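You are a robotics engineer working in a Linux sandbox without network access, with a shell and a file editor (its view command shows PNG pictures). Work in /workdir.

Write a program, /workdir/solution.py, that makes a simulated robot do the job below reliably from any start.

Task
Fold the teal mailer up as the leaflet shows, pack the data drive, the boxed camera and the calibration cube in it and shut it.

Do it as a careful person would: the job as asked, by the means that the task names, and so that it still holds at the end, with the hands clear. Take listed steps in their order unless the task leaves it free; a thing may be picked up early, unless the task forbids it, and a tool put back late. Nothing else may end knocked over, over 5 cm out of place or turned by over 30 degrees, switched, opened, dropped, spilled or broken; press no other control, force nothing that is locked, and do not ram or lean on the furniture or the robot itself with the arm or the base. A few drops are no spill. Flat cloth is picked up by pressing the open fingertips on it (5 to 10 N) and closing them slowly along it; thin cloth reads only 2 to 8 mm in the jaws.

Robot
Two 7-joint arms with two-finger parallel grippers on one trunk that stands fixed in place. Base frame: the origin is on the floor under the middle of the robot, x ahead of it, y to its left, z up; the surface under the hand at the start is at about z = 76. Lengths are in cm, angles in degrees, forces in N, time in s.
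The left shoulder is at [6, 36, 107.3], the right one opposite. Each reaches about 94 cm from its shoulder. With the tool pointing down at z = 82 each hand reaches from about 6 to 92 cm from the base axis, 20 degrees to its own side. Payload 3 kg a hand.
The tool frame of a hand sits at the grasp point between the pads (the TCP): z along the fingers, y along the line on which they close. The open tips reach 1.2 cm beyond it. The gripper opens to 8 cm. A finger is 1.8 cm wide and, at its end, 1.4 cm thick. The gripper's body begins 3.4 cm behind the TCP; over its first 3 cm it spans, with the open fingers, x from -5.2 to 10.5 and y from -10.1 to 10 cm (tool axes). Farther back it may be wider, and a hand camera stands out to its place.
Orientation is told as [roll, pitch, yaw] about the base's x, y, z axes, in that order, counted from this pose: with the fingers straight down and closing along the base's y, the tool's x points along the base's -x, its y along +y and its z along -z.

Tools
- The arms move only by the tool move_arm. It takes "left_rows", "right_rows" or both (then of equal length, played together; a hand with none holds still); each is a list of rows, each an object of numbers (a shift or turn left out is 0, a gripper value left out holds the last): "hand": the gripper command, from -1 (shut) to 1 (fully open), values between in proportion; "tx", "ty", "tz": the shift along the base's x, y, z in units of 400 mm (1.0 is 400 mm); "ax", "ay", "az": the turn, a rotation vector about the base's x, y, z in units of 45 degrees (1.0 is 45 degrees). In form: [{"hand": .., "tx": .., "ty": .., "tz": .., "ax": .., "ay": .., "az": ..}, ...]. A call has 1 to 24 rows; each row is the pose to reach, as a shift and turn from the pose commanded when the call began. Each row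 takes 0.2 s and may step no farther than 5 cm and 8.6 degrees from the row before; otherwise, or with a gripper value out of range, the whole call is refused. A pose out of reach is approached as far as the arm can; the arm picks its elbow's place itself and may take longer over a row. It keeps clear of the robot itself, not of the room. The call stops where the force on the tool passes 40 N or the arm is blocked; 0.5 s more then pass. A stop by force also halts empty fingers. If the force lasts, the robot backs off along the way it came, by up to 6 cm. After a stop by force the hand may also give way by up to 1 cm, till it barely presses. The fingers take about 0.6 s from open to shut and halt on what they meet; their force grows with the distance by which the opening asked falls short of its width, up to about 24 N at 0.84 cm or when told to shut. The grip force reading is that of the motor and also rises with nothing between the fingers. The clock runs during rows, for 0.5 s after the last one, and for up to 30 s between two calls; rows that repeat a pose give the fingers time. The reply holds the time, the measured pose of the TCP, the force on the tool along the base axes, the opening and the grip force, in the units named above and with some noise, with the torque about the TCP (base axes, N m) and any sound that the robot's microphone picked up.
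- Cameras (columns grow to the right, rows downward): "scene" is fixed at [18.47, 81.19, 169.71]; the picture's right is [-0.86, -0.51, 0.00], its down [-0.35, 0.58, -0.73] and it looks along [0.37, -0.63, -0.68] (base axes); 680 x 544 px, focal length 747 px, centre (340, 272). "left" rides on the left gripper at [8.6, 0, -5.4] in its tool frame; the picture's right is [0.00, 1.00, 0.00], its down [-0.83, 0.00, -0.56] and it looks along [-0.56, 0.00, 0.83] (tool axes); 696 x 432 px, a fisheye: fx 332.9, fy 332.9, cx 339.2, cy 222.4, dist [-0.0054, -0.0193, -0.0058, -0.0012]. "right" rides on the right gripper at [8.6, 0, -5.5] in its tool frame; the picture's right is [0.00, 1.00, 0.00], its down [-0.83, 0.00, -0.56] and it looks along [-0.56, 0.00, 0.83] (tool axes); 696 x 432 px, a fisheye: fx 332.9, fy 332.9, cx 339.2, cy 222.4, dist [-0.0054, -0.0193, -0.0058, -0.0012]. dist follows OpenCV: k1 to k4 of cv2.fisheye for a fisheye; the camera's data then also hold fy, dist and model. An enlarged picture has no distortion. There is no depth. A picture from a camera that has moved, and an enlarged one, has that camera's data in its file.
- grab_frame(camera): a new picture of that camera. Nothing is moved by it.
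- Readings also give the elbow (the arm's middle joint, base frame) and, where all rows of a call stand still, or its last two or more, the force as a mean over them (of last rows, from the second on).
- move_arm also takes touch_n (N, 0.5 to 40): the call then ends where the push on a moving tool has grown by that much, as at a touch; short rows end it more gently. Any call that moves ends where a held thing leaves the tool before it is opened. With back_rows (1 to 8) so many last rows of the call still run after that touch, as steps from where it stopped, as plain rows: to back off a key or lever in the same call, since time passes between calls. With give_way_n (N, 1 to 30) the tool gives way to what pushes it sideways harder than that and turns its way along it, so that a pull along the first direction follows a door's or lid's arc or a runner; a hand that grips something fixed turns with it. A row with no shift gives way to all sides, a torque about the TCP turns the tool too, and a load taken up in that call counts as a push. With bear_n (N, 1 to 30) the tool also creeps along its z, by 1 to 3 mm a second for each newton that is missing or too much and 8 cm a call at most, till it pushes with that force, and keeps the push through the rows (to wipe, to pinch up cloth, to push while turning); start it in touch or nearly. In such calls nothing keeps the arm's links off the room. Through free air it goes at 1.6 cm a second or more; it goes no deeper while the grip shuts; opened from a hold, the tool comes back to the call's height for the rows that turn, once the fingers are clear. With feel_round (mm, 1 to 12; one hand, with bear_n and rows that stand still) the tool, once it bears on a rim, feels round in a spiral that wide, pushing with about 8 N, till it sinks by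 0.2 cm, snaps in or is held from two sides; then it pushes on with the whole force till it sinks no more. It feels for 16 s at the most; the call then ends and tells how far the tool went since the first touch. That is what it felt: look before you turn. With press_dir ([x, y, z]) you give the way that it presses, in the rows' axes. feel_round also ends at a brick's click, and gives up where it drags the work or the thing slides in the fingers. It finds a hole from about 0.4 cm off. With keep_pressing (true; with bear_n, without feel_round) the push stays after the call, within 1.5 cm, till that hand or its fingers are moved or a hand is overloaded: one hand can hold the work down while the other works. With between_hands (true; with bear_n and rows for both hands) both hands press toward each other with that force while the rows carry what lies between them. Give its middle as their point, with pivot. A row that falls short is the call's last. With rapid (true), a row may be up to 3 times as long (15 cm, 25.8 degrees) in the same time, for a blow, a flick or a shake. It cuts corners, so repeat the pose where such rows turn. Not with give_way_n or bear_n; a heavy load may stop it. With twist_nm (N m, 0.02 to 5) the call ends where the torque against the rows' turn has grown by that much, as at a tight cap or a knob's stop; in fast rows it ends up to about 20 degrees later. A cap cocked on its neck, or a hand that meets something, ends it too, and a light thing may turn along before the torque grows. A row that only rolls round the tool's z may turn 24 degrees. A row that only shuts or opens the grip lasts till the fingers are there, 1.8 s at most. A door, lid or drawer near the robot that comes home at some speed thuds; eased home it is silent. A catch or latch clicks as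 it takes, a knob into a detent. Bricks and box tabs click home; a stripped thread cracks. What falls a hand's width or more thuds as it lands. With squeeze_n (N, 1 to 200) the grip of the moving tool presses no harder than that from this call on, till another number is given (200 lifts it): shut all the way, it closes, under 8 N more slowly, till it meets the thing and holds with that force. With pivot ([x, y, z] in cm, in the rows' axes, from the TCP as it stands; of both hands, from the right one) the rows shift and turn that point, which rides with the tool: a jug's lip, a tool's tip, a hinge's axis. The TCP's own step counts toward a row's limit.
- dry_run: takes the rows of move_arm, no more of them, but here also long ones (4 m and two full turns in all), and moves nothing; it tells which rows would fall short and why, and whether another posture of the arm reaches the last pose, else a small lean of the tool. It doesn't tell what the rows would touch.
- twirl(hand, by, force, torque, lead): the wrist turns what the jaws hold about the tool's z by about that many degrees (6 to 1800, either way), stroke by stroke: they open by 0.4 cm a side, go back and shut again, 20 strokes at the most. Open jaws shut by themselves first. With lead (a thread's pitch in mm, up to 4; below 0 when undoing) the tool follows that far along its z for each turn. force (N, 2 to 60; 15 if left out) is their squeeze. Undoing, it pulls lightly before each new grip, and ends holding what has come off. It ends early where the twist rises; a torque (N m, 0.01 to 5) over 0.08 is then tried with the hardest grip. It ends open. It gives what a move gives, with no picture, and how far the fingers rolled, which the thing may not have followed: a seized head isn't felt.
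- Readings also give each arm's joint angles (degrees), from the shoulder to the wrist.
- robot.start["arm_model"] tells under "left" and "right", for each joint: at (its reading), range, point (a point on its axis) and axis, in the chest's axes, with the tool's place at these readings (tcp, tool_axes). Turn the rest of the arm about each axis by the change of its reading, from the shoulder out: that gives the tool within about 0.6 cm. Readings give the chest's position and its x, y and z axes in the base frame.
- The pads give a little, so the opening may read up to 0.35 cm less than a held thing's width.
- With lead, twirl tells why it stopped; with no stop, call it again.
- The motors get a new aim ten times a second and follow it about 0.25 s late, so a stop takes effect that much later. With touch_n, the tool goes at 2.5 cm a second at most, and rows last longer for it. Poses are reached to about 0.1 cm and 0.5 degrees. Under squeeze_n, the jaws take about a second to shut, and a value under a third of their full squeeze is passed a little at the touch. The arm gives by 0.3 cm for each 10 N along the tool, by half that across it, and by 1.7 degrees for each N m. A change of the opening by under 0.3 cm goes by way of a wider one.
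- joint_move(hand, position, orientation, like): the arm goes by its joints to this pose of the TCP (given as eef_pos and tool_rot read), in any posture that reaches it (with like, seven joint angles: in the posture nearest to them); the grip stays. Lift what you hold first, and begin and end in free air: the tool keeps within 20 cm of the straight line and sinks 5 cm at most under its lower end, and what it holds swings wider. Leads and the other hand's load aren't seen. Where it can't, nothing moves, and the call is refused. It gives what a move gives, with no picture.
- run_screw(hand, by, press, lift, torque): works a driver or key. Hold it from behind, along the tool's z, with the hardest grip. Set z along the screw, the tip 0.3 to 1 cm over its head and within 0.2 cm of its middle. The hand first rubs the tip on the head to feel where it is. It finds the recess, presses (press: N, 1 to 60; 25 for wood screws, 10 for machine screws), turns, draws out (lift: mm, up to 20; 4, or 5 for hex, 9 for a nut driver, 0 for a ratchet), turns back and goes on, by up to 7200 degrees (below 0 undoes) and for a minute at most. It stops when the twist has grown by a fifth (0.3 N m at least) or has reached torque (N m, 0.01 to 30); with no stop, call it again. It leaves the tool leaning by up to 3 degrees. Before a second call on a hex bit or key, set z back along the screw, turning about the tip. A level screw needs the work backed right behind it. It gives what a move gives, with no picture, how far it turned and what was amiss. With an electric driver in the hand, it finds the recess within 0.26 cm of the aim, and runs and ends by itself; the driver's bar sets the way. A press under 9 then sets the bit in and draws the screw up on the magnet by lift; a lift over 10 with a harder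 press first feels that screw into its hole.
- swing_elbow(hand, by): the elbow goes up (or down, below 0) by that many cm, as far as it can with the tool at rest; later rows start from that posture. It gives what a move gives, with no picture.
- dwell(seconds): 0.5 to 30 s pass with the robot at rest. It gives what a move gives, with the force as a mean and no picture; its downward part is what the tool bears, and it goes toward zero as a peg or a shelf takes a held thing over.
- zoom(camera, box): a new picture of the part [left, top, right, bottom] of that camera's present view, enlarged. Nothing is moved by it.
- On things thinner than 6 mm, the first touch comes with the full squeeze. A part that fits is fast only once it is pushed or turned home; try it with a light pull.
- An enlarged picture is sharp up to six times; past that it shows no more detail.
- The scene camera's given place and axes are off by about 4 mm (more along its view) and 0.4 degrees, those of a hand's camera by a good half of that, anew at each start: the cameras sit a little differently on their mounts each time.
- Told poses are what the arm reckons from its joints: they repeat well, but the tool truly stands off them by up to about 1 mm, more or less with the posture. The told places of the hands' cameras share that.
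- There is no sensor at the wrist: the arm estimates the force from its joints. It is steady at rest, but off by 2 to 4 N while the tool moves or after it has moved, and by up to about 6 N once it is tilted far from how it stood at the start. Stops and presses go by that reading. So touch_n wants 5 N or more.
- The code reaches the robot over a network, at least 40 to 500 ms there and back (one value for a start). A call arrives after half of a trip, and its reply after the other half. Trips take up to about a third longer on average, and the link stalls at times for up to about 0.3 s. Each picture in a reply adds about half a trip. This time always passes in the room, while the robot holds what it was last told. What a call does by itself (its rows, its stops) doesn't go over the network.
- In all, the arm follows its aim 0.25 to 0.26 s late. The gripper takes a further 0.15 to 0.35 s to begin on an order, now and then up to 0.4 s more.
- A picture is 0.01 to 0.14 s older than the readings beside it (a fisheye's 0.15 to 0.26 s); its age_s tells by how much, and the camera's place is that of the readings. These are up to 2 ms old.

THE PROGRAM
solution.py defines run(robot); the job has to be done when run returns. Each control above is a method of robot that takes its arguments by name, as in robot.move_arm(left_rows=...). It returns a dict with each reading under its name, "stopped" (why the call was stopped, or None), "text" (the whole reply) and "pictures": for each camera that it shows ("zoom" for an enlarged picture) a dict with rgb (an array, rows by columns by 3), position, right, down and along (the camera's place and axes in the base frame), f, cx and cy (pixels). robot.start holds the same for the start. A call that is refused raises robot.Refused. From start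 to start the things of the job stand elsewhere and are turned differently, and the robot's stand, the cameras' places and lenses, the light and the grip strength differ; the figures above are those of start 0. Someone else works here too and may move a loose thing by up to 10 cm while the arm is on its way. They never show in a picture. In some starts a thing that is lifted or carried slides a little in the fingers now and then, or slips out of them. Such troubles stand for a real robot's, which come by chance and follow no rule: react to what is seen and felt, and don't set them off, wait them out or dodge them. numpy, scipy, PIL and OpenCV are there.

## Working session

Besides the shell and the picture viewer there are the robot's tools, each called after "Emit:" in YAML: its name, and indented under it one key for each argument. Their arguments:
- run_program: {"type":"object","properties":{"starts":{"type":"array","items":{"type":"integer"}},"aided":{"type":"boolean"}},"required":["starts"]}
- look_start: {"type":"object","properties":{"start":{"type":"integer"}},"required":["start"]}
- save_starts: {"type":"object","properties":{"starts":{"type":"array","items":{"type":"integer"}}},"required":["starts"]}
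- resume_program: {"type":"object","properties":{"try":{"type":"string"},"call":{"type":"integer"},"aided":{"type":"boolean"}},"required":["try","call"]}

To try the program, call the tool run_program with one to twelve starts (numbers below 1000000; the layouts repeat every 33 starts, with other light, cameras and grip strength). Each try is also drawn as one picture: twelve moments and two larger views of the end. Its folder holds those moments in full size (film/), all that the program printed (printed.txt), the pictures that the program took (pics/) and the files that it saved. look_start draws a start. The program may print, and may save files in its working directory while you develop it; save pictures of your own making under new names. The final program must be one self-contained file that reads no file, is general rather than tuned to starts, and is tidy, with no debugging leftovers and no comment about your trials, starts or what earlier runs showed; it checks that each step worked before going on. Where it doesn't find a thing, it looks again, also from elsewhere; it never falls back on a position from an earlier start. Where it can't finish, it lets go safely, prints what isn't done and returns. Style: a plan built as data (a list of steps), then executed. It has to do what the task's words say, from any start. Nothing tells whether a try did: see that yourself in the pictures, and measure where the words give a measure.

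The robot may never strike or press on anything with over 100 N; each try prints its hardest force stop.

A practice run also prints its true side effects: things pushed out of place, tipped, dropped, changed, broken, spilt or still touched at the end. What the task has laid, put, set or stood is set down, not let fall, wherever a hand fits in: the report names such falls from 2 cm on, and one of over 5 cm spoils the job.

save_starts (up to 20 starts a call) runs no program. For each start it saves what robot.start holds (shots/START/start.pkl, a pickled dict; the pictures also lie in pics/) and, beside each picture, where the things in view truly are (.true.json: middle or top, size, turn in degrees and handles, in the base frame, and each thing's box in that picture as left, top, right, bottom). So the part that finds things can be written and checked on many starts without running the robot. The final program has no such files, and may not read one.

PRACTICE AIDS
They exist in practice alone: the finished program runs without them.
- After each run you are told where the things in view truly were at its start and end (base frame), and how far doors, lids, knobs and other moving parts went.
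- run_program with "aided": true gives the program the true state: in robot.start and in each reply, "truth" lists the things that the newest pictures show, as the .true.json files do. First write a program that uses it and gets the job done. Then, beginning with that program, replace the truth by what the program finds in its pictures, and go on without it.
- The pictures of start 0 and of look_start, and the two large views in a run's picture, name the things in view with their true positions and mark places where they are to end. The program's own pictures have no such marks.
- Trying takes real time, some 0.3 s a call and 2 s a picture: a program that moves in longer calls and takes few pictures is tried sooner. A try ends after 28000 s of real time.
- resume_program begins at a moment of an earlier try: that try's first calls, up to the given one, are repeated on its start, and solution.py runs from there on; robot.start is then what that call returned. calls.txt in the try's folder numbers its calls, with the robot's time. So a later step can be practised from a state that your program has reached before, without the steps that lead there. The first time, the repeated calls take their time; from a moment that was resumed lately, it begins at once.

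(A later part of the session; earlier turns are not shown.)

```bash
cd /workdir/dev; cat p5_plan.py aid2.py lab.py; ls ../runs | tail -5; ls ../runs/060_start2; cat ../runs/060_start2/log.txt | tail -40
```

```text
# ---------------------------------------------------------------- the plan

Step = namedtuple("Step", "text act creases done")
TRIES = 2


def make_plan(job):
    def bent(name, least, most=180):
        return lambda: least <= job.bend[name] <= most

    def do(action, *arguments):
        return lambda: action(*arguments)

    walls = ["front", "back"]
    plan = [
        Step("find the blank", job.survey, None, lambda: job.map is not None),
        Step("break the creases of the front and back walls", job.tip_base, walls, bent("front", 20)),
        Step("stand the front wall up", job.front_wall, ["front"], bent("front", 80)),
        Step("stand the back wall up", job.back_wall, ["back"], bent("back", 78)),
    ]
    plan += [Step("fold the %s %s ear in" % (NAME[s], wall), do(job.ear, s, wall), [wall, (wall + " ear", s)],
                  bent((wall + " ear", s), 78)) for s in (RIGHT, LEFT) for wall in ("back", "front")]
    plan += [Step("bring the back wall upright", job.right_back_wall, ["back"], bent("back", 82))]
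    plan += [Step("fold the %s side wall over and lock it" % NAME[s], do(job.side_wall, s), ["front"],
                  lambda s=s: job.clicks[s] >= 2) for s in (LEFT, RIGHT)]
    plan += [Step("set the box handy for packing", job.fetch, [], job.handy)]
    plan += [Step("pack the " + item.name, do(job.pack, item), [], do(job.packed, item)) for item in (DRIVE, CAMERA, CUBE)]
    plan += [Step("fold the %s wing in" % NAME[s], do(job.wing, s), [("wing", s)], bent(("wing", s), 84))
             for s in (LEFT, RIGHT)]
    plan += [Step("bend the tuck", job.tuck, ["tuck"], bent("tuck", 28)),
             Step("shut the lid with the tuck inside", job.shut, ["lid", "tuck"], bent("lid", 86))]
    return plan


def carry_out(job, step, refused):
    """Does a step, and does it again from a new look till its check holds."""
    for _ in range(TRIES):
        if step.done():
            return True
        try:
            if job.place is not None and job.bend["front"] > 20 and job.astray():
                job.fetch()
            else:
                step.act()
        except (Trouble, refused) as trouble:
            print("%s: %s" % (step.text, trouble))
            job.let_go()
        if step.creases is not None:
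            job.look(*step.creases)
    return step.done()


def run(robot):
    job = Job(robot)
    plan = make_plan(job)
    for number, step in enumerate(plan):
        try:
            if carry_out(job, step, robot.Refused):
                continue
        except (Trouble, robot.Refused) as trouble:
            print("%s: %s" % (step.text, trouble))
        job.let_go()
        print("Not done: " + "; ".join(left.text for left in plan[number:]))
        return
    print("The mailer is folded, packed and shut.")


# DEV SHIM
import pickle, builtins, traceback
np.set_printoptions(precision=2, suppress=True, linewidth=190)
LOG = open('log.txt', 'w')
def log(*a): builtins.print(*a, file=LOG, flush=True)
def print(*a):
    log('>>', *a); builtins.print(' '.join(map(str, a))[:230])
TN = {'front': 'front wall', 'back': 'back wall', 'lid': 'lid', 'tuck': 'tuck'}
for _s in (1, -1):
    for _k, _n in (('front ear', 'front ear'), ('back ear', 'back ear'), ('wing', 'lid wing'), ('outer', 'outer wall'), ('top', 'wall top'), ('inner', 'inner wall')):
        TN[_k, _s] = NAME[_s] + ' ' + _n
SHORT = {k: (k[0].upper() if isinstance(k, str) else 'LR'[k[1] < 0] + ''.join(w[0] for w in k[0].split())) for k in TN}
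SHORT['lid'] = 'Lid'
PIV = {'front ear': -8.62, 'back ear': 8.62, 'wing': 16.78}
class Aid:
    def __init__(s): s.T = {}; s.ang = {}; s.seen = {}; s.frame = np.eye(4); s.n = 0; s.data = []; s.snaps = []; s.job = None; s.step = ''
    def take(s, r):
        if 'truth' not in r: return
        s.seen = {t['name']: t for t in r['truth']}; s.T.update(s.seen)
        for k, n in TN.items():
            for t in r['truth']:
                if t['name'] == 'teal mailer ' + n or (k == 'tuck' and 'tuck' in t['name']): s.ang[k] = t.get('now', 0); s.seen[k] = t
        s.fit()
    def fit(s):
        if 'teal mailer' not in s.seen: return s.frame
        m = s.T['teal mailer']; P = unfold(s.ang); a = []; b = []
        for k, (par, pt, ax, _) in PANELS.items():
            if k in s.seen and (par == 'base' or par in s.seen and abs(s.ang.get(par, 0)) < 0.3 and abs(P[par][2, 2] - 1) < 1e-4 and s.seen[k]['pivot'][2] < 76.5):
                a.append((PIV.get(k[0], pt[0]), pt[1])); b.append(s.seen[k]['pivot'][:2])
        yaw = m['yaw'] + 90; c = vec(*m['centre'][:2])
        if len(a) >= 2 and not m.get('tilt'):
            a = np.array(a); b = np.array(b); da = a - a.mean(0); db = b - b.mean(0)
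            yaw = math.degrees(math.atan2((da[:, 0] * db[:, 1] - da[:, 1] * db[:, 0]).sum(), (da * db).sum()))
            c = np.mean(b, 0) - rz(yaw)[:2, :2] @ np.mean(a, 0)
        s.frame = shift(*c, 76.0) @ rz(yaw)
        return s.frame
    def angles(s, ang=None):
        ang = s.ang if ang is None else ang
        return ' '.join(f"{SHORT[k]}{'=' if k in s.seen or ang is not s.ang else '?'}{ang[k]:.0f}" for k in TN if abs(ang.get(k, 0)) > 2.4)
    def item(s, item):
        t = s.T.get(item.name)
        return None if t is None else shift(*t['centre'][:2], t['centre'][2] - item.size[2] / 2) @ rz(t['yaw'])
    def call(s, name, kw, r):
        s.n += 1; s.take(r); j = s.job
        if 'left_eef_pos' not in r or j is None or j.frame is None: return
        j.arms.reading = r; G = j.frame
        fr = [f.name for f in traceback.extract_stack() if f.name in vars(Folding) or f.name in vars(Packing) or f.name in vars(Job) or f.name in ('press', 'look', 'unhold', 'let_go', 'survey')]
        out = f"#{s.n} {r['time']:.0f}s {fr[-1] if fr else ''} {name[:5] if name != 'move_arm' else ''}"
        for h in NAME:
            if NAME[h] + '_rows' in kw or kw.get('hand') == NAME[h] or j.holder == h:
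                out += f" {'LR'[h<0]}{apply(inv(G), j.arms.pose(h)[:3,3]).round(1)} F{(G[:3,:3].T@j.arms.force(h)).round(0)} g{j.arms.width(h):.2f} q6:{j.arms.joints(h)[5]:.0f}"
        d = inv(G) @ s.frame; out += f" | {s.angles()} | d{d[0,3]:.2f},{d[1,3]:.2f},{heading(d):.1f}"
        if s.T.get('teal mailer', {}).get('tilt'): out += f" tilt{s.T['teal mailer']['tilt']}"
        if fr and fr[-1] in ('pack', 'pick'):
            for it in (DRIVE, CAMERA, CUBE):
                if it.name in s.seen and np.linalg.norm((s.item(it) - j.arms.pose(RIGHT))[:3, 3]) < 4.5:
                    out += f" inhand{apply(inv(j.arms.pose(RIGHT)), s.T[it.name]['centre'])} t{s.T[it.name].get('tilt')}"
        if r.get('stopped'): out += ' STOP ' + r['stopped'][:110]
        for l in r['text'].split('\n'):
            if l.startswith('heard') or 'reach' in l: out += ' ' + l[:140]
        log(out.replace('. ', ' ').replace('.]', ']').replace('[ ', '[').replace('  ', ' '))
        s.snaps.append((str(s.n), s.frame, dict(s.ang), {h: (j.arms.pose(h), j.arms.width(h)) for h in NAME}, {k: v for k, v in s.T.items() if 'foot_top_z' in v}))
    def save(s):
        pickle.dump(s.snaps, open('snaps.pkl', 'wb')); pickle.dump(s.data, open('data.pkl', 'wb'))
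AID = Aid()
class Spy:
    def __init__(s, robot): s.r = robot; s.start = robot.start; s.Refused = robot.Refused; AID.take(robot.start)
    def __getattr__(s, name):
        def f(**kw):
            r = getattr(s.r, name)(**kw); AID.call(name, kw, r); return r
        return f
RealEyes = Eyes
class Eyes(RealEyes):
    def grab(s, side=None):
        v = RealEyes.grab(s, side); j = AID.job
        fr = [f.name for f in traceback.extract_stack()][-3:-1]
        v.record = dict(n=AID.n, step=AID.step, by=fr, side=side, camera={k: x for k, x in v.picture.items() if k != 'rgb'}, balls=s.arms.balls(), mount=s.mounts.get(side), frame=AID.frame, ang=dict(AID.ang),
                        seen=[k for k in AID.seen], things={k: t for k, t in AID.T.items() if 'foot_top_z' in t}, belief=(j.frame, dict(j.bend)), tools={h: s.arms.pose(h) for h in NAME})
        AID.data.append(v.record)
        return v
    if TRUTH:
        def measure(s, views, frame, bend, creases):
            for v in views: v.record.update(frame=AID.frame, ang=dict(AID.ang), creases=creases)
            return AID.frame, {**bend, **AID.ang}
        def confirms(s, view, frame, bend):
            return np.linalg.norm((AID.frame - frame)[:2, 3]) < 0.5
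        def find(s, view, item): return AID.item(item) if item.name in AID.seen else None
        def packed(s, job, item):
            p = AID.item(item)
            return p is not None and (abs(apply(inv(AID.frame), p[:3, 3])) < (4, 7, 1)).all()
real_run, real_carry, real_init = run, carry_out, Bench.__init__
def init(s, robot): real_init(s, robot); AID.job = s
Bench.__init__ = init
def carry_out(job, step, refused):
    AID.step = step.text; log('=====', step.text); ok = real_carry(job, step, refused); AID.save()
    if job.frame is not None:
        d = inv(AID.frame) @ job.frame
        log('----', ok, 'at', AID.frame[:2, 3], round(heading(AID.frame), 1), f'err {d[0,3]:.2f},{d[1,3]:.2f},{heading(d):.1f}', 'true', AID.angles(), '|| est', AID.angles(job.bend), [(it.name[-4:], apply(inv(AID.frame), AID.item(it)[:3, 3]).round(1).tolist(), round(heading(inv(AID.frame) @ AID.item(it)))) for it in (DRIVE, CAMERA, CUBE) if it in job.things and AID.item(it) is not None])
    return ok
def run(robot):
    try: real_run(Spy(robot))
    finally: AID.save()
import pickle, json, time, sys
for f in ('p0_geo.py','p1_arm.py','p2_see.py','p3_eyes.py'): exec(open('/workdir/dev/'+f).read())
np.set_printoptions(precision=2,suppress=True,linewidth=170)
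NOBALLS=(np.array([[0,0,900.]]),np.array([1.]))
def draw(view,outs,scale=2,crop=True):
    im=cv2.resize(view.picture['rgb'],None,fx=scale,fy=scale,interpolation=cv2.INTER_CUBIC)[:,:,::-1].copy(); allp=[]
    for o,parts in outs:
        P=o.place(parts)[o.keep]; c,r=view.project(P); ok=o.support(); allp.append(np.c_[c,r])
        for x,y,g,f in zip(c,r,ok,o.found): cv2.circle(im,(int(x*scale),int(y*scale)),1,(0,255,0) if g else (0,0,255) if not f else (0,255,255),-1)
    if crop and len(np.vstack(allp)):
        a=np.vstack(allp); lo=np.maximum(0,(a.min(0)-25)*scale).astype(int); hi=((a.max(0)+25)*scale).astype(int); im=im[lo[1]:hi[1],lo[0]:hi[0]]
    return im
def sheet(ims,cols,w,path='/tmp/m.png'):
    ims=[cv2.resize(i,None,fx=min(w/i.shape[1],w/i.shape[0]),fy=min(w/i.shape[1],w/i.shape[0]),interpolation=cv2.INTER_AREA) for i in ims]; rows=[]
    for k in range(0,len(ims),cols):
        h=max(i.shape[0] for i in ims[k:k+cols]); R=np.zeros((h,w*cols,3),np.uint8)
        for j,i in enumerate(ims[k:k+cols]): R[:i.shape[0],j*w:j*w+min(w,i.shape[1])]=i[:,:w]
        rows.append(R)
    cv2.imwrite(path,np.vstack(rows))
056_start0
057_start0
058_start0
059_start2
060_start2
calls.txt
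data.pkl
film
film.png
log.txt
pics
printed.txt
snaps.pkl
solution.py
#179 428s let_go L[-5.9 7.9 30 ] F[2 0 -2] g1.77 q6:67 | F=88 B=86 Lfe?90 Lbe?90 Lo?90 Lt?86 Li=94 Rfe=90 Rbe=90 Ro=90 Rt=80 Ri=100 | d-0.04,0.08,0.1 heard: click, click
#180 429s let_go R[-0.1 -9  4 ] F[-0 1 -0] g2.46 q6:46 | F=88 B=86 Lfe?90 Lbe?90 Lo?90 Lt=86 Li=94 Rfe=90 Rbe=90 Ro=90 Rt=80 Ri=99 | d-0.04,0.11,0.1
#181 431s let_go R[-0.7 -9 11 ] F[0 2 -0] g2.46 q6:51 | F=88 B=86 Lfe?90 Lbe?90 Lo?90 Lt=86 Li?94 Rfe=90 Rbe=90 Ro=90 Rt=80 Ri=99 | d-0.04,0.11,0.1
#182 433s let_go R[-0.7 -9 30 ] F[0 2 -1] g2.46 q6:67 | F?88 B?86 Lfe=90 Lbe?90 Lo?90 Lt=86 Li?94 Rfe=90 Rbe=90 Ro=90 Rt=80 Ri=99 | d0.00,0.10,0.0
#183 436s look L[3 11.5 37.8] F[1 2 -2] g7.95 q6:81 R[ 3 -11.5 37.9] F[-0 2 -0] g7.98 q6:83 | F?88 B?86 Lfe?90 Lbe=90 Lo=90 Lt=86 Li=94 Rfe?90 Rbe=90 Ro?90 Rt=80 Ri=99 | d0.00,0.10,0.0
#186 441s side_wall L[-5.8 6.6 13.4] F[0 3 -2] g3.96 q6:50 R[-2 -27.2 23.2] F[-1 3 2] g7.98 q6:68 | F=88 B=86 Lfe=90 Lbe=90 Lo=90 Lt=86 Li=94 Rfe?90 Rbe?90 Ro?90 Rt=80 Ri?99 | d-0.06,-0.01,0.1
#187 442s side_wall L[-5.8 6.6 13.4] F[0 3 -2] g3.96 q6:50 | F=88 B=86 Lfe=90 Lbe=90 Lo=90 Lt=86 Li=94 Rfe?90 Rbe?90 Ro?90 Rt=80 Ri?99 | d-0.06,-0.01,0.1
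#189 444s side_wall L[-5.9 6.6 4.5] F[-1 1 -0] g3.96 q6:43 | F=88 B=86 Lfe=90 Lbe=90 Lo=90 Lt=86 Li=94 Rfe=90 Rbe?90 Ro?90 Rt?80 Ri=99 | d-0.06,-0.01,0.1
#190 446s side_wall L[-5.8 6.6 4.4] F[-1 2 -1] g0.27 q6:43 | F=88 B=86 Lfe=90 Lbe=90 Lo=90 Lt=86 Li=94 Rfe=90 Rbe?90 Ro?90 Rt?80 Ri=99 | d-0.06,-0.01,0.1
#191 449s side_wall R[-0 -28.3 15.1] F[-2 2 2] g5.16 q6:42 | F=88 B=86 Lfe=90 Lbe=90 Lo=90 Lt=86 Li=94 Rfe=90 Rbe?90 Ro?90 Rt?80 Ri=99 | d-0.14,-0.01,-0.1
#192 450s side_wall L[-5.8 8.3 5.2] F[0 1 -2] g0.27 q6:32 | F=88 B=86 Lfe=90 Lbe=90 Lo=90 Lt=86 Li=94 Rfe=90 Rbe?90 Ro?90 Rt?80 Ri=99 | d-0.10,0.60,0.0 tilt20
#193 452s side_wall R[ 0.1 -23.6  9.1] F[-2 2 0] g5.16 q6:26 | F=88 B=86 Lfe=90 Lbe=90 Lo=90 Lt=86 Li=94 Rfe=90 Rbe?90 Ro=90 Rt?80 Ri?99 | d-0.10,0.60,0.0 tilt20
#194 456s side_wall L[-5.8 6.6 4.5] F[1 1 -2] g0.27 q6:42 R[ 0.1 -20.2  8.9] F[-0 1 -1] g5.16 q6:30 | F=88 B?86 Lfe=90 Lbe=90 Lo=90 Lt=86 Li=94 Rfe?90 Rbe=90 Ro=90 Rt=80 Ri=99 | d-0.05,-0.06,0.3
#195 459s side_wall R[ 0.1 -13.4 11.4] F[-1 1 0] g5.16 q6:51 | F=88 B?86 Lfe=90 Lbe=90 Lo=90 Lt=86 Li=94 Rfe?90 Rbe=90 Ro=90 Rt=80 Ri=99 | d-0.05,0.01,0.3
#196 463s side_wall R[-0.1 -7.4 7.4] F[-1 0 1] g5.16 q6:51 | F=88 B?86 Lfe=90 Lbe?90 Lo=90 Lt=86 Li=94 Rfe=90 Rbe=90 Ro=90 Rt=80 Ri=99 | d-0.05,0.01,0.3
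#197 468s side_wall R[-0.1 -9.1 3.9] F[2 1 -4] g0.99 q6:48 | F=88 B?86 Lfe=90 Lbe=90 Lo=90 Lt=86 Li=94 Rfe=90 Rbe=90 Ro=90 Rt=81 Ri=98 | d0.00,-0.10,0.0 tilt1
#198 470s latch R[-0.1 -9.1 3.9] F[1 1 -4] g0.93 q6:48 | F=88 B?86 Lfe=90 Lbe=90 Lo=90 Lt=86 Li=94 Rfe=90 Rbe=90 Ro=90 Rt=82 Ri=98 | d0.00,-0.10,0.0 tilt1
#199 471s latch R[-0.1 -9.1 3.9] F[-0 1 -4] g0.96 q6:48 | F=88 B?86 Lfe=90 Lbe=90 Lo=90 Lt=86 Li=94 Rfe=90 Rbe=90 Ro=90 Rt=82 Ri=98 | d0.00,-0.10,0.0 tilt1
#200 473s latch R[-0 -9  3.2] F[-0 -0 6] g0.96 q6:48 | F=88 B?86 Lfe=90 Lbe=90 Lo=90 Lt=86 Li=94 Rfe=90 Rbe=90 Ro=90 Rt=82 Ri=98 | d-0.05,0.01,0.3
#201 476s latch R[0 -9  2.9] F[-3 -4 20] g0.96 q6:48 | F=88 B?86 Lfe=90 Lbe=90 Lo=90 Lt=86 Li=94 Rfe=90 Rbe=90 Ro=90 Rt=83 Ri=97 | d-0.02,0.02,0.5
#202 478s latch R[0 -9 3] F[0 1 1] g1.95 q6:47 | F=88 B?86 Lfe=90 Lbe=90 Lo=90 Lt=86 Li=94 Rfe=90 Rbe=90 Ro=90 Rt=84 Ri=96 | d-0.05,0.01,0.3
#203 479s latch R[-0.2 -9  3.2] F[0 1 1] g1.95 q6:47 | F=88 B?86 Lfe=90 Lbe=90 Lo=90 Lt=86 Li=94 Rfe=90 Rbe=90 Ro=90 Rt=84 Ri=96 | d-0.05,-0.02,0.4
#204 480s latch R[-0.2 -9  3.1] F[0 -1 -0] g0.93 q6:47 | F=88 B?86 Lfe=90 Lbe=90 Lo=90 Lt=86 Li=94 Rfe=90 Rbe=90 Ro=90 Rt=85 Ri=96 | d-0.05,0.01,0.3
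#205 482s latch R[-0.2 -9  3.1] F[1 -1 -1] g0.96 q6:47 | F=88 B?86 Lfe=90 Lbe=90 Lo=90 Lt=86 Li=94 Rfe=90 Rbe=90 Ro=90 Rt=84 Ri=96 | d-0.05,0.01,0.3
#206 484s latch R[-0.1 -9  2.9] F[-4 -6 18] g0.96 q6:46 | F=88 B?86 Lfe=90 Lbe=90 Lo=90 Lt=86 Li=94 Rfe=90 Rbe=90 Ro=90 Rt=85 Ri=95 | d-0.05,0.01,0.3
#207 486s latch R[-0.1 -9  2.9] F[-4 -7 18] g0.99 q6:46 | F=88 B?86 Lfe=90 Lbe=90 Lo=90 Lt=86 Li=94 Rfe=90 Rbe=90 Ro=90 Rt=85 Ri=95 | d-0.05,0.04,0.3
#208 488s latch R[-0.1 -9  2.9] F[-0 0 0] g1.95 q6:46 | F=88 B?86 Lfe=90 Lbe=90 Lo=90 Lt=86 Li=94 Rfe=90 Rbe=90 Ro=90 Rt=86 Ri=94 | d-0.05,-0.06,0.3
#209 489s latch R[-0.1 -9  3.1] F[0 0 -2] g1.95 q6:47 | F=88 B?86 Lfe=90 Lbe=90 Lo=90 Lt=86 Li=94 Rfe=90 Rbe=90 Ro=90 Rt=86 Ri=94 | d-0.05,0.01,0.3
#210 490s latch R[-0.1 -9  3.1] F[-0 -1 -1] g0.93 q6:47 | F=88 B?86 Lfe=90 Lbe=90 Lo=90 Lt=86 Li=94 Rfe=90 Rbe=90 Ro=90 Rt=86 Ri=94 | d-0.05,0.01,0.3
#211 492s latch R[-0.1 -9  3.1] F[-0 -0 -1] g0.96 q6:47 | F=88 B?86 Lfe=90 Lbe=90 Lo=90 Lt=86 Li=94 Rfe=90 Rbe=90 Ro=90 Rt=86 Ri=94 | d-0.05,0.01,0.3
>> fold the right side wall over and lock it: an arm did not get where it was sent
#212 493s let_go L[-5.8 6.6 4.5] F[1 1 0] g1.77 q6:43 | F=88 B?86 Lfe=90 Lbe=90 Lo=90 Lt=86 Li=94 Rfe=90 Rbe=90 Ro=90 Rt=86 Ri=94 | d-0.05,0.04,0.3
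#213 494s let_go L[-6  7.8 11.4] F[1 0 -0] g1.77 q6:48 | F=88 B?86 Lfe=90 Lbe?90 Lo=90 Lt=86 Li=94 Rfe=90 Rbe=90 Ro=90 Rt=86 Ri=94 | d0.02,0.04,0.1
#214 496s let_go L[-6  7.9 30 ] F[1 1 -2] g1.77 q6:69 | F=88 B=86 Lfe?90 Lbe?90 Lo?90 Lt=86 Li=94 Rfe=90 Rbe=90 Ro=90 Rt=86 Ri=94 | d0.04,0.01,-0.1
#215 497s let_go R[-0.1 -9  3.1] F[-1 2 -0] g2.46 q6:47 | F=88 B=86 Lfe?90 Lbe?90 Lo?90 Lt=86 Li=94 Rfe=90 Rbe=90 Ro=90 Rt=86 Ri=94 | d0.04,0.01,-0.1
#216 499s let_go R[-0.7 -9.1 10 ] F[0 2 -2] g2.46 q6:51 | F=88 B=86 Lfe?90 Lbe?90 Lo?90 Lt=86 Li?94 Rfe=90 Rbe=90 Ro=90 Rt=86 Ri=94 | d0.04,0.01,-0.1
#217 501s let_go R[-0.8 -9 30 ] F[0 2 -1] g2.46 q6:69 | F?88 B?86 Lfe=90 Lbe?90 Lo?90 Lt=86 Li?94 Rfe=90 Rbe=90 Ro=90 Rt=86 Ri=94 | d0.00,0.00,0.0
#218 504s look L[3 11.5 37.9] F[1 1 -1] g8.01 q6:82 R[ 3 -11.5 37.9] F[-0 2 -1] g8.01 q6:84 | F?88 B?86 Lfe?90 Lbe=90 Lo=90 Lt=86 Li=94 Rfe?90 Rbe=90 Ro?90 Rt=86 Ri=94 | d0.00,0.00,0.0
---- False at [54.1 11. ] 0.0 err 0.00,0.00,0.0 true F?88 B?86 Lfe?90 Lbe=90 Lo=90 Lt=86 Li=94 Rfe?90 Rbe=90 Ro?90 Rt=86 Ri=94 || est F=88 B=86 Lfe=90 Lbe=90 Lo=90 Lt=86 Li=94 Rfe=90 Rbe=90 Ro=90 Rt=86 Ri=94 []
>> Not done: fold the right side wall over and lock it; set the box handy for packing; pack the data drive; pack the boxed camera; pack the calibration cube; fold the left wing in; fold the right wing in; bend the tuck; shut the lid with the tuck inside
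```

```bash
cd /workdir; grep -n "side wall" runs/060_start2/log.txt; sed -n '/===== fold the left side/,/#179/p' runs/060_start2/log.txt | cut -c1-260; ls runs/060_start2/pics | head -80; cat dev/view.py | head -60
```

```text
126:===== fold the left side wall over and lock it
156:===== fold the right side wall over and lock it
168:>> fold the right side wall over and lock it: stopped in row 23 (right hand): the held thing left the tool; the commanded pose is now the measured one
201:>> fold the right side wall over and lock it: an arm did not get where it was sent
210:>> Not done: fold the right side wall over and lock it; set the box handy for packing; pack the data drive; pack the boxed camera; pack the calibration cube; fold the left wing in; fold the right wing in; bend the tuck; shut the lid with the tuck inside
===== fold the left side wall over and lock it
#132 332s unhold R[-0.1 -18.5  2.8] F[-1 1 -0] g8.01 q6:53 | F=79 B=89 Lfe?161 Lbe?93 Rfe=94 Rbe=89 | d0.00,-0.00,-0.0
#133 333s unhold R[-0.1 -18.5  8.8] F[-2 1 -0] g8.01 q6:57 | F=79 B=89 Lfe?161 Lbe?93 Rfe=94 Rbe=89 | d0.00,-0.00,-0.0
#134 335s unhold R[-2 -27.2 23.3] F[-0 2 0] g8.01 q6:68 | F=79 B?89 Lfe?161 Lbe?93 Rfe=94 Rbe=89 | d-0.00,-0.00,-0.0
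#135 338s unhold R[ 3 -11.5 37.9] F[-2 1 0] g8.01 q6:82 | F=79 B=89 Lfe=94 Lbe=93 Rfe=94 Rbe=89 | d-0.01,-0.02,0.2
#138 342s side_wall L[-2 27.2 23.2] F[0 0 -2] g7.95 q6:87 R[-5.8 -6.6 13.5] F[-1 2 -0] g3.99 q6:56 | F=79 B=89 Lfe=94 Lbe?93 Rfe=94 Rbe=89 | d0.01,0.02,-0.2
#139 344s side_wall R[-5.8 -6.6 13.5] F[-1 3 -0] g3.99 q6:56 | F=79 B=89 Lfe=94 Lbe?93 Rfe=94 Rbe=89 | d0.01,0.02,-0.2
#141 345s side_wall R[-5.8 -6.6 4.5] F[-1 2 0] g3.99 q6:49 | F=79 B=89 Lfe=94 Lbe=93 Rfe=94 Rbe=89 | d0.01,0.02,-0.2
#142 347s side_wall R[-5.8 -6.6 4.6] F[-1 1 1] g0.27 q6:49 | F=89 B=86 Lfe=94 Lbe=92 Rfe=94 Rbe=89 | d0.01,-0.08,-0.2
#143 348s side_wall joint L[-2 27.3 23.2] F[0 -0 -1] g7.95 q6:72 | F=89 B=85 Lfe=94 Lbe=92 Rfe=94 Rbe=89 | d0.01,-0.08,-0.2
#144 352s side_wall L[0 28.4 15.1] F[-1 2 -1] g5.16 q6:50 | F=89 B=84 Lfe=94 Lbe?92 Rfe=94 Rbe=89 | d0.01,-0.08,-0.2
#145 353s side_wall R[-5.8 -8.3 5.3] F[-2 2 2] g0.27 q6:31 | F=88 B=84 Lfe=94 Lbe?92 Rfe=94 Rbe=89 Ro=19 | d-0.05,-0.72,0.3 tilt20
#146 355s side_wall L[0.1 23.6 9.1] F[1 2 -0] g5.16 q6:34 | F=89 B=84 Lfe?94 Lbe?92 Rfe=94 Rbe=89 Ro=19 | d-0.05,-0.72,0.3 tilt20
#147 359s side_wall L[0.1 20.2 9 ] F[1 3 0] g5.13 q6:32 R[-5.8 -6.7 4.6] F[-1 1 1] g0.27 q6:49 | F=88 B?84 Lfe=94 Lbe=92 Lo=45 Lt=10 Li=9 Rfe=94 Rbe=89 Ro=6 | d0.01,-0.18,-0.4
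#148 361s side_wall L[0.1 13.5 11.4] F[0 1 -1] g5.16 q6:40 | F=88 B?84 Lfe=94 Lbe=92 Lo=84 Lt=7 Li=6 Rfe=94 Rbe=89 Ro=6 | d0.01,-0.18,-0.4
#149 365s side_wall L[-0.2 7.3 7.3] F[1 2 1] g5.16 q6:38 | F=88 B=84 Lfe=95 Lbe=92 Lo=91 Lt=83 Li=10 Rfe=94 Rbe=89 Ro=6 | d0.01,-0.12,-0.5
#150 371s side_wall L[-0.1 8.9 3.8] F[-2 -1 -4] g1.02 q6:36 | F=88 B=86 Lfe=90 Lbe=90 Lo=90 Lt=70 Li=109 Rfe=94 Rbe=88 Ro=6 | d-0.04,0.08,0.3 tilt1
#151 372s latch L[-0.1 9  3.9] F[-1 1 -5] g0.90 q6:36 | F=88 B=86 Lfe=90 Lbe=90 Lo=90 Lt=71 Li=109 Rfe=94 Rbe=88 Ro=6 | d0.06,-0.02,0.3 tilt1
#152 374s latch L[-0.1 9  3.9] F[-1 1 -5] g0.93 q6:36 | F=88 B=86 Lfe=90 Lbe=90 Lo=90 Lt=71 Li=109 Rfe=94 Rbe=88 Ro=6 | d0.06,0.08,0.3 tilt1
#153 376s latch L[-0  8.9 3.2] F[0 -0 5] g0.96 q6:35 | F=88 B=86 Lfe=90 Lbe=90 Lo=90 Lt=81 Li=99 Rfe=94 Rbe=88 Ro=6 | d0.04,-0.07,-0.1 heard: click, click
#154 378s latch L[-0  8.9 2.8] F[-5 3 20] g0.96 q6:35 | F=88 B=86 Lfe=90 Lbe=90 Lo=90 Lt=87 Li=94 Rfe=94 Rbe=88 Ro=6 | d0.01,-0.07,-0.3
#155 380s side_wall L[-0  8.9 2.9] F[-0 1 -0] g2.97 q6:35 | F=88 B=86 Lfe=90 Lbe=90 Lo=90 Lt=86 Li=93 Rfe=94 Rbe=88 Ro=6 | d0.01,-0.07,-0.3
#156 381s side_wall L[-0.1 9  4.1] F[1 0 -1] g2.97 q6:36 | F=88 B=86 Lfe=90 Lbe=90 Lo=90 Lt=86 Li=93 Rfe=94 Rbe=88 Ro=6 | d0.01,-0.07,-0.3
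#157 382s side_wall L[-0  8.9 8.1] F[0 -1 -2] g2.97 q6:38 | F=88 B?86 Lfe=90 Lbe=90 Lo=90 Lt=86 Li=93 Rfe=94 Rbe=88 Ro=6 | d0.04,-0.07,-0.1
#158 383s side_wall R[-5.7 -6.6 4.6] F[-1 1 -2] g3.96 q6:49 | F=88 B?86 Lfe=90 Lbe=90 Lo=90 Lt=86 Li=93 Rfe=94 Rbe=88 Ro=6 | d0.01,-0.08,-0.4
#159 384s side_wall R[-5.8 -6.6 6.5] F[0 3 -1] g3.96 q6:50 | F=88 B?86 Lfe=90 Lbe=90 Lo=90 Lt=86 Li=93 Rfe=94 Rbe=88 Ro=6 | d0.01,-0.08,-0.4
#160 385s side_wall R[-5.8 -6.7 12.6] F[-2 2 1] g3.96 q6:55 | F=88 B=86 Lfe=90 Lbe=90 Lo=90 Lt=86 Li=93 Rfe=94 Rbe?88 Ro?6 | d0.02,-0.07,-0.3
#161 389s side_wall L[-2 27.2 23.2] F[-0 1 -2] g2.97 q6:69 R[-2 -27.2 23.2] F[-1 1 0] g3.96 q6:67 | F?88 B?86 Lfe=90 Lbe?90 Lo=90 Lt=86 Li=93 Rfe=94 Rbe?88 Ro=6 | d0.01,-0.07,-0.4
#162 391s look L[3 11.4 37.9] F[0 1 -1] g8.01 q6:79 R[ 3 -11.5 37.9] F[-1 0 -2] g7.98 q6:82 | F?88 B?86 Lfe=90 Lbe=90 Lo=90 Lt=86 Li=93 Rfe=94 Rbe=88 Ro?6 | d0.06,-0.12,-0.7
---- True at [54.1 10.9] 0.0 err 0.00,0.00,0.0 true F?88 B?86 Lfe=90 Lbe=90 Lo=90 Lt=86 Li=93 Rfe=94 Rbe=88 Ro?6 || est F=88 B=86 Lfe=90 Lbe=90 Lo=90 Lt=86 Li=93 Rfe=94 Rbe=88 Ro=6 []
===== fold the right side wall over and lock it
#165 395s side_wall L[-5.7 6.6 13.5] F[3 2 -1] g3.99 q6:48 R[-2.1 -27.2 23.3] F[-2 2 1] g7.98 q6:67 | F=88 B=86 Lfe=90 Lbe=90 Lo=90 Lt=86 Li=93 Rfe=94 Rbe?88 Ro?6 | d-0.04,0.06,0.4
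#166 396s side_wall L[-5.7 6.5 13.5] F[2 1 -2] g3.99 q6:47 | F=88 B=86 Lfe=90 Lbe=90 Lo=90 Lt=86 Li=93 Rfe=94 Rbe?88 Ro?6 | d-0.04,0.06,0.4
#168 398s side_wall L[-5.7 6.5 4.5] F[-0 2 -1] g3.99 q6:40 | F=88 B=86 Lfe=90 Lbe=90 Lo=90 Lt=86 Li=93 Rfe=94 Rbe=88 Ro?6 | d-0.04,0.06,0.4
#169 399s side_wall L[-5.7 6.5 4.5] F[0 1 -1] g0.27 q6:40 | F=88 B=86 Lfe=90 Lbe=90 Lo=90 Lt=86 Li=94 Rfe=94 Rbe=88 Ro?6 | d0.04,-0.01,0.1
#170 402s side_wall R[-0.1 -28.4 15.2] F[-2 2 -0] g5.16 q6:40 | F=88 B=86 Lfe=90 Lbe=90 Lo=90 Lt=86 Li=94 Rfe=94 Rbe?88 Ro?6 | d-0.06,0.02,0.1
#171 404s side_wall L[-5.7 8.2 5.2] F[0 1 -1] g0.27 q6:29 | F=88 B=86 Lfe=90 Lbe=90 Lo=90 Lt=86 Li=94 Rfe=94 Rbe?88 Ro?6 | d0.00,0.70,0.0 tilt20
#172 406s side_wall R[ 0.1 -23.6  9.2] F[-2 0 -0] g5.16 q6:24 | F=88 B=86 Lfe=90 Lbe=90 Lo=90 Lt=86 Li=94 Rfe?94 Rbe?88 Ro=6 | d0.00,0.60,0.0 tilt20
#173 410s side_wall L[-5.7 6.6 4.5] F[1 3 -2] g0.27 q6:39 R[ 0.1 -20.2  9 ] F[-0 1 0] g5.16 q6:29 | F=89 B?86 Lfe=90 Lbe=90 Lo=90 Lt=86 Li=94 Rfe?94 Rbe=88 Ro=47 Rt=8 Ri=8 | d0.05,0.11,0.3
#174 412s side_wall R[ 0.1 -13.5 11.5] F[0 0 -1] g5.16 q6:48 | F=88 B?86 Lfe=90 Lbe=90 Lo=90 Lt=86 Li=94 Rfe?94 Rbe=89 Ro=84 Rt=7 Ri=6 | d0.05,0.11,0.3
#175 416s side_wall R[-0.1 -7.2 7.4] F[-1 -0 2] g5.16 q6:50 | F=88 B?86 Lfe=90 Lbe?90 Lo=90 Lt=86 Li=94 Rfe=94 Rbe=91 Ro=90 Rt=82 Ri=10 | d0.02,0.09,0.7
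#176 424s side_wall R[-0.1 -9  4.1] F[-0 2 -0] g2.43 q6:46 | F=88 B?86 Lfe=90 Lbe=90 Lo=90 Lt=86 Li=94 Rfe=90 Rbe=90 Ro=90 Rt=78 Ri=101 | d0.00,0.00,0.0 tilt1 STOP stopped in row 23 (right hand): the held thing left the tool; the commanded pose is now the meas
>> fold the right side wall over and lock it: stopped in row 23 (right hand): the held thing left the tool; the commanded pose is now the measured one
#177 425s let_go L[-5.7 6.6 4.5] F[-1 1 0] g1.77 q6:39 | F=88 B?86 Lfe=90 Lbe=90 Lo=90 Lt=86 Li=94 Rfe=90 Rbe=90 Ro=90 Rt=79 Ri=100 | d-0.05,0.04,0.3 STOP stopped in row 1 (right hand): the held thing left the tool; the commanded pose is now the measured one
#178 426s let_go L[-6  7.9 11.5] F[2 1 0] g1.77 q6:44 | F=88 B?86 Lfe=90 Lbe?90 Lo=90 Lt=86 Li=94 Rfe=90 Rbe=90 Ro=90 Rt=80 Ri=100 | d-0.05,0.07,0.2
#179 428s let_go L[-5.9 7.9 30 ] F[2 0 -2] g1.77 q6:67 | F=88 B=86 Lfe?90 Lbe?90 Lo?90 Lt?86 Li=94 Rfe=90 Rbe=90 Ro=90 Rt=80 Ri=100 | d-0.04,0.08,0.1 heard: click, click
000_left.json
000_left.png
000_right.json
000_right.png
000_scene.json
000_scene.png
001_left.json
001_left.png
002_right.json
002_right.png
003_scene.json
003_scene.png
007_left.json
007_left.png
012_right.json
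012_right.png
016_left.json
016_left.png
017_right.json
017_right.png
021_left.json
021_left.png
067_left.json
067_left.png
068_right.json
068_right.png
071_right.json
071_right.png
086_left.json
086_left.png
099_left.json
099_left.png
104_left.json
104_left.png
105_right.json
105_right.png
109_left.json
109_left.png
121_right.json
121_right.png
130_right.json
130_right.png
136_left.json
136_left.png
137_right.json
137_right.png
140_right.json
140_right.png
152_left.json
152_left.png
160_left.json
160_left.png
163_left.json
163_left.png
169_left.json
169_left.png
170_right.json
170_right.png
173_right.json
173_right.png
199_left.json
199_left.png
200_right.json
200_right.png
203_left.json
203_left.png
222_left.json
222_left.png
223_right.json
223_right.png
226_left.json
226_left.png
259_left.json
259_left.png
260_right.json
260_right.png
import sys,pickle
from p0_geo import *
def box(x,y,z): return np.array([(a,b,c) for a in x for b in y for c in z],float)
def hand_parts(w):
    P=[]
    for s in (1,-1):
        g=w/2
        P.append(box((-.88,.88),(s*g,s*(g+1.4)),(-.9,1.2)))
        P.append(np.vstack([box((-.9,.9),(s*(g+.2),s*(g+1.4)),(-.9,)),box((-1.,1.),(s*(g+1.3),s*(g+2.6)),(-2.3,))]))
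        P.append(box((-1.05,1.05),(s*(g+1.3),s*(g+2.6)),(-2.3,-3.4)))
    P.append(np.vstack([box((-1.8,1.8),(-10.1,10.1),(-3.4,)),box((-2.6,2.6),(-10.2,10.2),(-8,-11))]))
    P.append(box((-5.2,-2),(-1.7,1.7),(-4.3,-7.9)))
    P.append(box((8,11),(-1.5,1.5),(-4.7,-8)))
    P.append(np.vstack([box((8.5,9.5),(-.6,.6),(-7,)),box((3,4),(-.6,.6),(-12,))]))
    P.append(box((-3,3),(-8.8,0),(-11,-15)))
    P.append(np.array([(4.4*cos(a),4.4*sin(a),z) for a in range(0,360,30) for z in (-11,-27)]))
    return P
from scipy.spatial import ConvexHull
def render(faces,eye,at,size=(440,380),span=44):
    f=at-eye; f/=np.linalg.norm(f); r=np.cross(f,(0,0,1)) if abs(f[2])<.999 else vec(0,-1,0); r/=np.linalg.norm(r); d=np.cross(f,r); k=size[0]/span
    img=np.full((size[1],size[0],3),235,np.uint8); Z=np.full(img.shape[:2],1e9); ID=np.zeros(img.shape[:2],np.int32); Y,X=np.mgrid[:size[1],:size[0]]
    for i,(P,col,n,gid) in enumerate(faces):
        Q=np.c_[(P-at)@r*k+size[0]/2,(P-at)@d*k+size[1]/2,(P-at)@f]
        nn=vec(n@r/k,n@d/k,n@f)
        if abs(nn[2])<1e-3: continue
        m=np.zeros(img.shape[:2],np.uint8); cv2.fillPoly(m,[(Q[:,:2]*16).astype(np.int32)],1,shift=4); m=m>0
        z=np.clip(Q[0,2]-(nn[0]*(X[m]-Q[0,0])+nn[1]*(Y[m]-Q[0,1]))/nn[2],Q[:,2].min(),Q[:,2].max()); ok=z<Z[m]; idx=(Y[m][ok],X[m][ok])
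        Z[idx]=z[ok]; img[idx]=np.array(col)*(0.55+0.45*abs(n@vec(.35,.5,.79))); ID[idx]=gid
    e=(ID!=np.roll(ID,1,0))|(ID!=np.roll(ID,1,1)); img[e]=20
    return img
def solid(P,col,gid):
    h=ConvexHull(P); return [(P[s],col,e[:3],gid) for s,e in zip(h.simplices,h.equations)]
def scene(F,ang,hands,things):
    faces=[(np.array([(-40,-40,0),(-40,40,0),(40,40,0),(40,-40,0.)]),(230,200,150),vec(0,0,1),0)]; g=1
    for k,T in unfold(ang).items():
        o=np.array(PANELS[k][3]); g+=1
        for z in (0,CARD): faces.append((apply(T,np.c_[o,np.full(len(o),z+0.001)]),(40,170,170) if z else (30,120,130),T[:3,2],g))
        for a,b in zip(o,np.roll(o,1,0)):
            n=vec(a[1]-b[1],b[0]-a[0],0); faces.append((apply(T,[(*a,0),(*b,0),(*b,CARD),(*a,CARD)]),(20,60,60),T[:3,:3]@n/np.linalg.norm(n),g))
    for h,(T,w) in hands.items():
        for P in hand_parts(w): g+=1; faces+=solid(apply(inv(F)@T,P),(240,170,170) if h>0 else (170,170,250),g)
    for k,t in things.items():
        if k in('data drive','boxed camera','calibration cube','post tray'):
            s=np.array(t['size'])/2; c=list(t['centre'])
            if k=='post tray': s[2]=.2; c[2]=76.2
            g+=1; faces+=solid(apply(inv(F)@shift(*c)@rz(t['yaw']),box((-s[0],s[0]),(-s[1],s[1]),(-s[2],s[2]))),{'d':(250,130,30),'b':(40,60,140),'c':(90,90,90),'p':(170,170,170)}[k[0]],g)
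    return faces
if __name__=='__main__':
    S=pickle.load(open(sys.argv[1]+'/snaps.pkl','rb')); views=sys.argv[2]; tags=sys.argv[3:]
    E={'l':vec(0,1,0.02),'r':vec(0,-1,.02),'f':vec(-1,0,.02),'t':vec(0,0,1),'p':vec(-1,.55,.6),'q':vec(-1,-.55,.6)}
    ims=[]
    for tag,F,ang,hands,things in S:
        if tags and tag not in tags: continue
        fc=scene(F,ang,hands,things)
        for v in views:
            at=vec(2,0,10); im=render(fc,at+100*E[v],at); cv2.putText(im,tag,(4,16),0,.55,(200,0,0),2); ims.append(im)
    while len(ims)%3: ims.append(ims[0]*0)
    cv2.imwrite('/tmp/m.png',np.vstack([np.hstack(ims[i:i+3]) for i in range(0,len(ims),3)])[:,:,::-1])
```

```bash
cd /workdir; head -20 runs/060_start2/calls.txt | cut -c1-200; wc -l runs/060_start2/calls.txt; sed -n 160,166p runs/060_start2/calls.txt | cut -c1-200; ls -la --time-style=full-iso runs/060_start2/pics | awk '{print $7,$9}' | grep png | sed -n '1,100p' | tr '\n' ' '; cat dev/dry.py; cat /tmp/g2.py
```

```text
1 0.2 s grab_frame
2 0.6 s grab_frame
3 0.9 s grab_frame
4 5.2 s move_arm
5 6.7 s move_arm
6 6.9 s grab_frame
7 10.3 s move_arm
8 12.3 s move_arm
9 15.9 s move_arm
10 16.1 s grab_frame
11 19.8 s move_arm
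12 22.1 s move_arm
13 22.3 s grab_frame
14 22.6 s grab_frame
15 27.7 s move_arm
16 28.8 s move_arm
17 29.1 s grab_frame
18 30.8 s move_arm
19 32.7 s move_arm
20 34.0 s move_arm
220 runs/060_start2/calls.txt
160 385.3 s move_arm
161 388.6 s move_arm
162 390.9 s move_arm
163 391.1 s grab_frame
164 391.5 s grab_frame
165 394.9 s move_arm
166 396.1 s move_arm
00:00:00.000000000 000_left.png 00:00:00.000000000 000_right.png 00:00:00.000000000 000_scene.png 00:00:00.000000000 001_left.png 00:00:00.000000000 002_right.png 00:00:00.000000000 003_scene.png 00:00:00.000000000 007_left.png 00:00:00.000000000 012_right.png 00:00:00.000000000 016_left.png 00:00:00.000000000 017_right.png 00:00:00.000000000 021_left.png 00:00:00.000000000 067_left.png 00:00:00.000000000 068_right.png 00:00:00.000000000 071_right.png 00:00:00.000000000 086_left.png 00:00:00.000000000 099_left.png 00:00:00.000000000 104_left.png 00:00:00.000000000 105_right.png 00:00:00.000000000 109_left.png 00:00:00.000000000 121_right.png 00:00:00.000000000 130_right.png 00:00:00.000000000 136_left.png 00:00:00.000000000 137_right.png 00:00:00.000000000 140_right.png 00:00:00.000000000 152_left.png 00:00:00.000000000 160_left.png 00:00:00.000000000 163_left.png 00:00:00.000000000 169_left.png 00:00:00.000000000 170_right.png 00:00:00.000000000 173_right.png 00:00:00.000000000 199_left.png 00:00:00.000000000 200_right.png 00:00:00.000000000 203_left.png 00:00:00.000000000 222_left.png 00:00:00.000000000 223_right.png 00:00:00.000000000 226_left.png 00:00:00.000000000 259_left.png 00:00:00.000000000 260_right.png import pickle, json, time, sys
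for f in ('p0_geo.py','p1_arm.py','p2_see.py','p3_eyes.py'): exec(open('/workdir/dev/'+f).read())
def unit(v): return v/(np.linalg.norm(v,axis=-1,keepdims=True)+1e-12)
np.set_printoptions(precision=1,suppress=True,linewidth=190)
CREASES=[k for k in PANELS if k!='base']
def require(c,m): pass
class Eyes:
    def __init__(s,*a): pass
    def grab(s,*a): pass
    def measure(s,v,f,b,c): return f,b
    def confirms(s,*a): return True
    def find(s,v,item): return ITEMS[item.name]
ITEMS={}
class Map:
    def __init__(s,P): s.P=P
    def best_place(s,*a): return s.P
class Fake:
    class Refused(Exception): pass
    def __init__(s,n=0):
        s.start=dict(pickle.load(open(f'/workdir/shots/{n}/start.pkl','rb')))
        s.K={h:Linkage(s.start['arm_model'][NAME[h]],s.start['chest position']) for h in NAME}
        s.q={h:vec(*s.start[NAME[h]+'_joint angles']) for h in NAME}; s.T={h:s.K[h].forward(s.q[h])[0] for h in NAME}; s.g={h:8. for h in NAME}; s.reset()
    def reset(s): s.w={h:np.zeros(6) for h in NAME}; s.sp={h:99 for h in NAME}; s.jm=0
    def reply(s,stopped=None):
        r={'stopped':stopped,'text':'heard: click, click'}
        for h,n in NAME.items():
            r[n+'_eef_pos']=s.T[h][:3,3]; r[n+'_tool_rot']=Rotation.from_matrix((s.T[h]@inv(DOWN))[:3,:3]).as_euler('xyz',degrees=True)
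            r[n+'_contact_force']=(0,0,0); r[n+'_grip_width']=s.g[h]; r[n+'_joint angles']=s.q[h]
        return r
    def move_arm(s,left_rows=(),right_rows=(),touch_n=None,**kw):
        R={1:left_rows,-1:right_rows}; T0=dict(s.T); n=max(map(len,R.values()))
        for i in range(n if not touch_n else max(1,round(n*.55))):
            for h,rows in R.items():
                if not rows: continue
                r=rows[i]; s.T[h]=shift(r['tx']*40,r['ty']*40,r['tz']*40)@turn((r['ax'],r['ay'],r['az']),45,T0[h][:3,3])@T0[h]; s.g[h]=r['hand']*4+4
                s.q[h]=s.K[h].follow(s.q[h],s.T[h]); s.w[h]=np.maximum(s.w[h],s.K[h].strain(s.q[h],s.T[h],s.K[-h].balls(s.q[-h]))); s.sp[h]=min(s.sp[h],s.K[h].spare(s.T[h]))
        return s.reply('touch' if touch_n else None)
    def joint_move(s,hand,like,**kw):
        h=1 if hand=='left' else -1; s.jm=max(s.jm,abs(vec(*like)-s.q[h]).max()); s.q[h]=vec(*like); return s.reply()
    def dwell(s,seconds): return s.reply()
exec(open('/workdir/dev/p4_job.py').read())
Folding.find_edge=lambda s,side,spot:(s.go(side,spot(3,.3),spot(0,.1)),(0.3,0.1))[1]
def trial(F,P,only=None,n=0,thr=0.7,Q=None):
    R=Fake(n); j=Job(R); j.frame=F; j.place=P; j.map=Map(P); j.look(); out=''
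    steps=[('tip',j.tip_base),('fw',j.front_wall),('bw',j.back_wall)]+[(f'e{w[0]}{"LR"[s<0]}',lambda s=s,w=w:j.ear(s,w)) for s in (-1,1) for w in ('back','front')]+[('rb',j.right_back_wall),('sL',lambda:j.side_wall(1)),('sR',lambda:j.side_wall(-1)),('fe',j.fetch),('pd',lambda:j.pack(DRIVE)),('pc',lambda:j.pack(CAMERA)),('pk',lambda:j.pack(CUBE)),('wL',lambda:j.wing(1)),('wR',lambda:j.wing(-1)),('tu',j.tuck),('sh',j.shut)]
    for k,f in steps:
        if only and k not in only: continue
        if k=='fe' and Q is not None: j.place=Q
        if k=='rb': j.bend['back']=76
        if k=='fw' and j.bend['back']==0: j.bend.update(front=45,back=28)
        if k[0]=='w': j.bend['back']=86
        R.reset(); f(); j.look()
        for h in NAME:
            bad=[f'{n}{x:.1f}' for n,x in zip(('miss','lim','q6','arm','trunk','table'),R.w[h]) if x>thr]
            if bad or R.sp[h]<1: out+=f' {k}{"LR"[h<0].lower()}:'+','.join(bad)+(f',sp{R.sp[h]:.1f}' if R.sp[h]<1 else '')
    return out
exec(open('/workdir/dev/dry.py').read())
sys.path.insert(0,'/workdir/dev')
from kin import frame,truth
PL={1:((53,25,0),(55,22,0)),3:((52,17,0),)*2,4:((53,24,0),(56,19,0)),6:((53,9,0),)*2,9:((61,21,4),(61,5,4)),12:((56,25,0),)*2,15:((49,12,1),)*2,17:((53,9,0),)*2,19:((53,8,0),)*2,7:((53,9,0),)*2}
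for n in map(int,sys.argv[1:]):
    T=truth(n if n!=9 else 7)
    for it in (DRIVE,CAMERA,CUBE): t=T[it.name]; ITEMS[it.name]=lying(*t['centre'][:2],t['yaw'],76.4)
    print(n,trial(frame(n),lying(*PL[n][0]),None,n,Q=lying(*PL[n][1])),flush=True)
```

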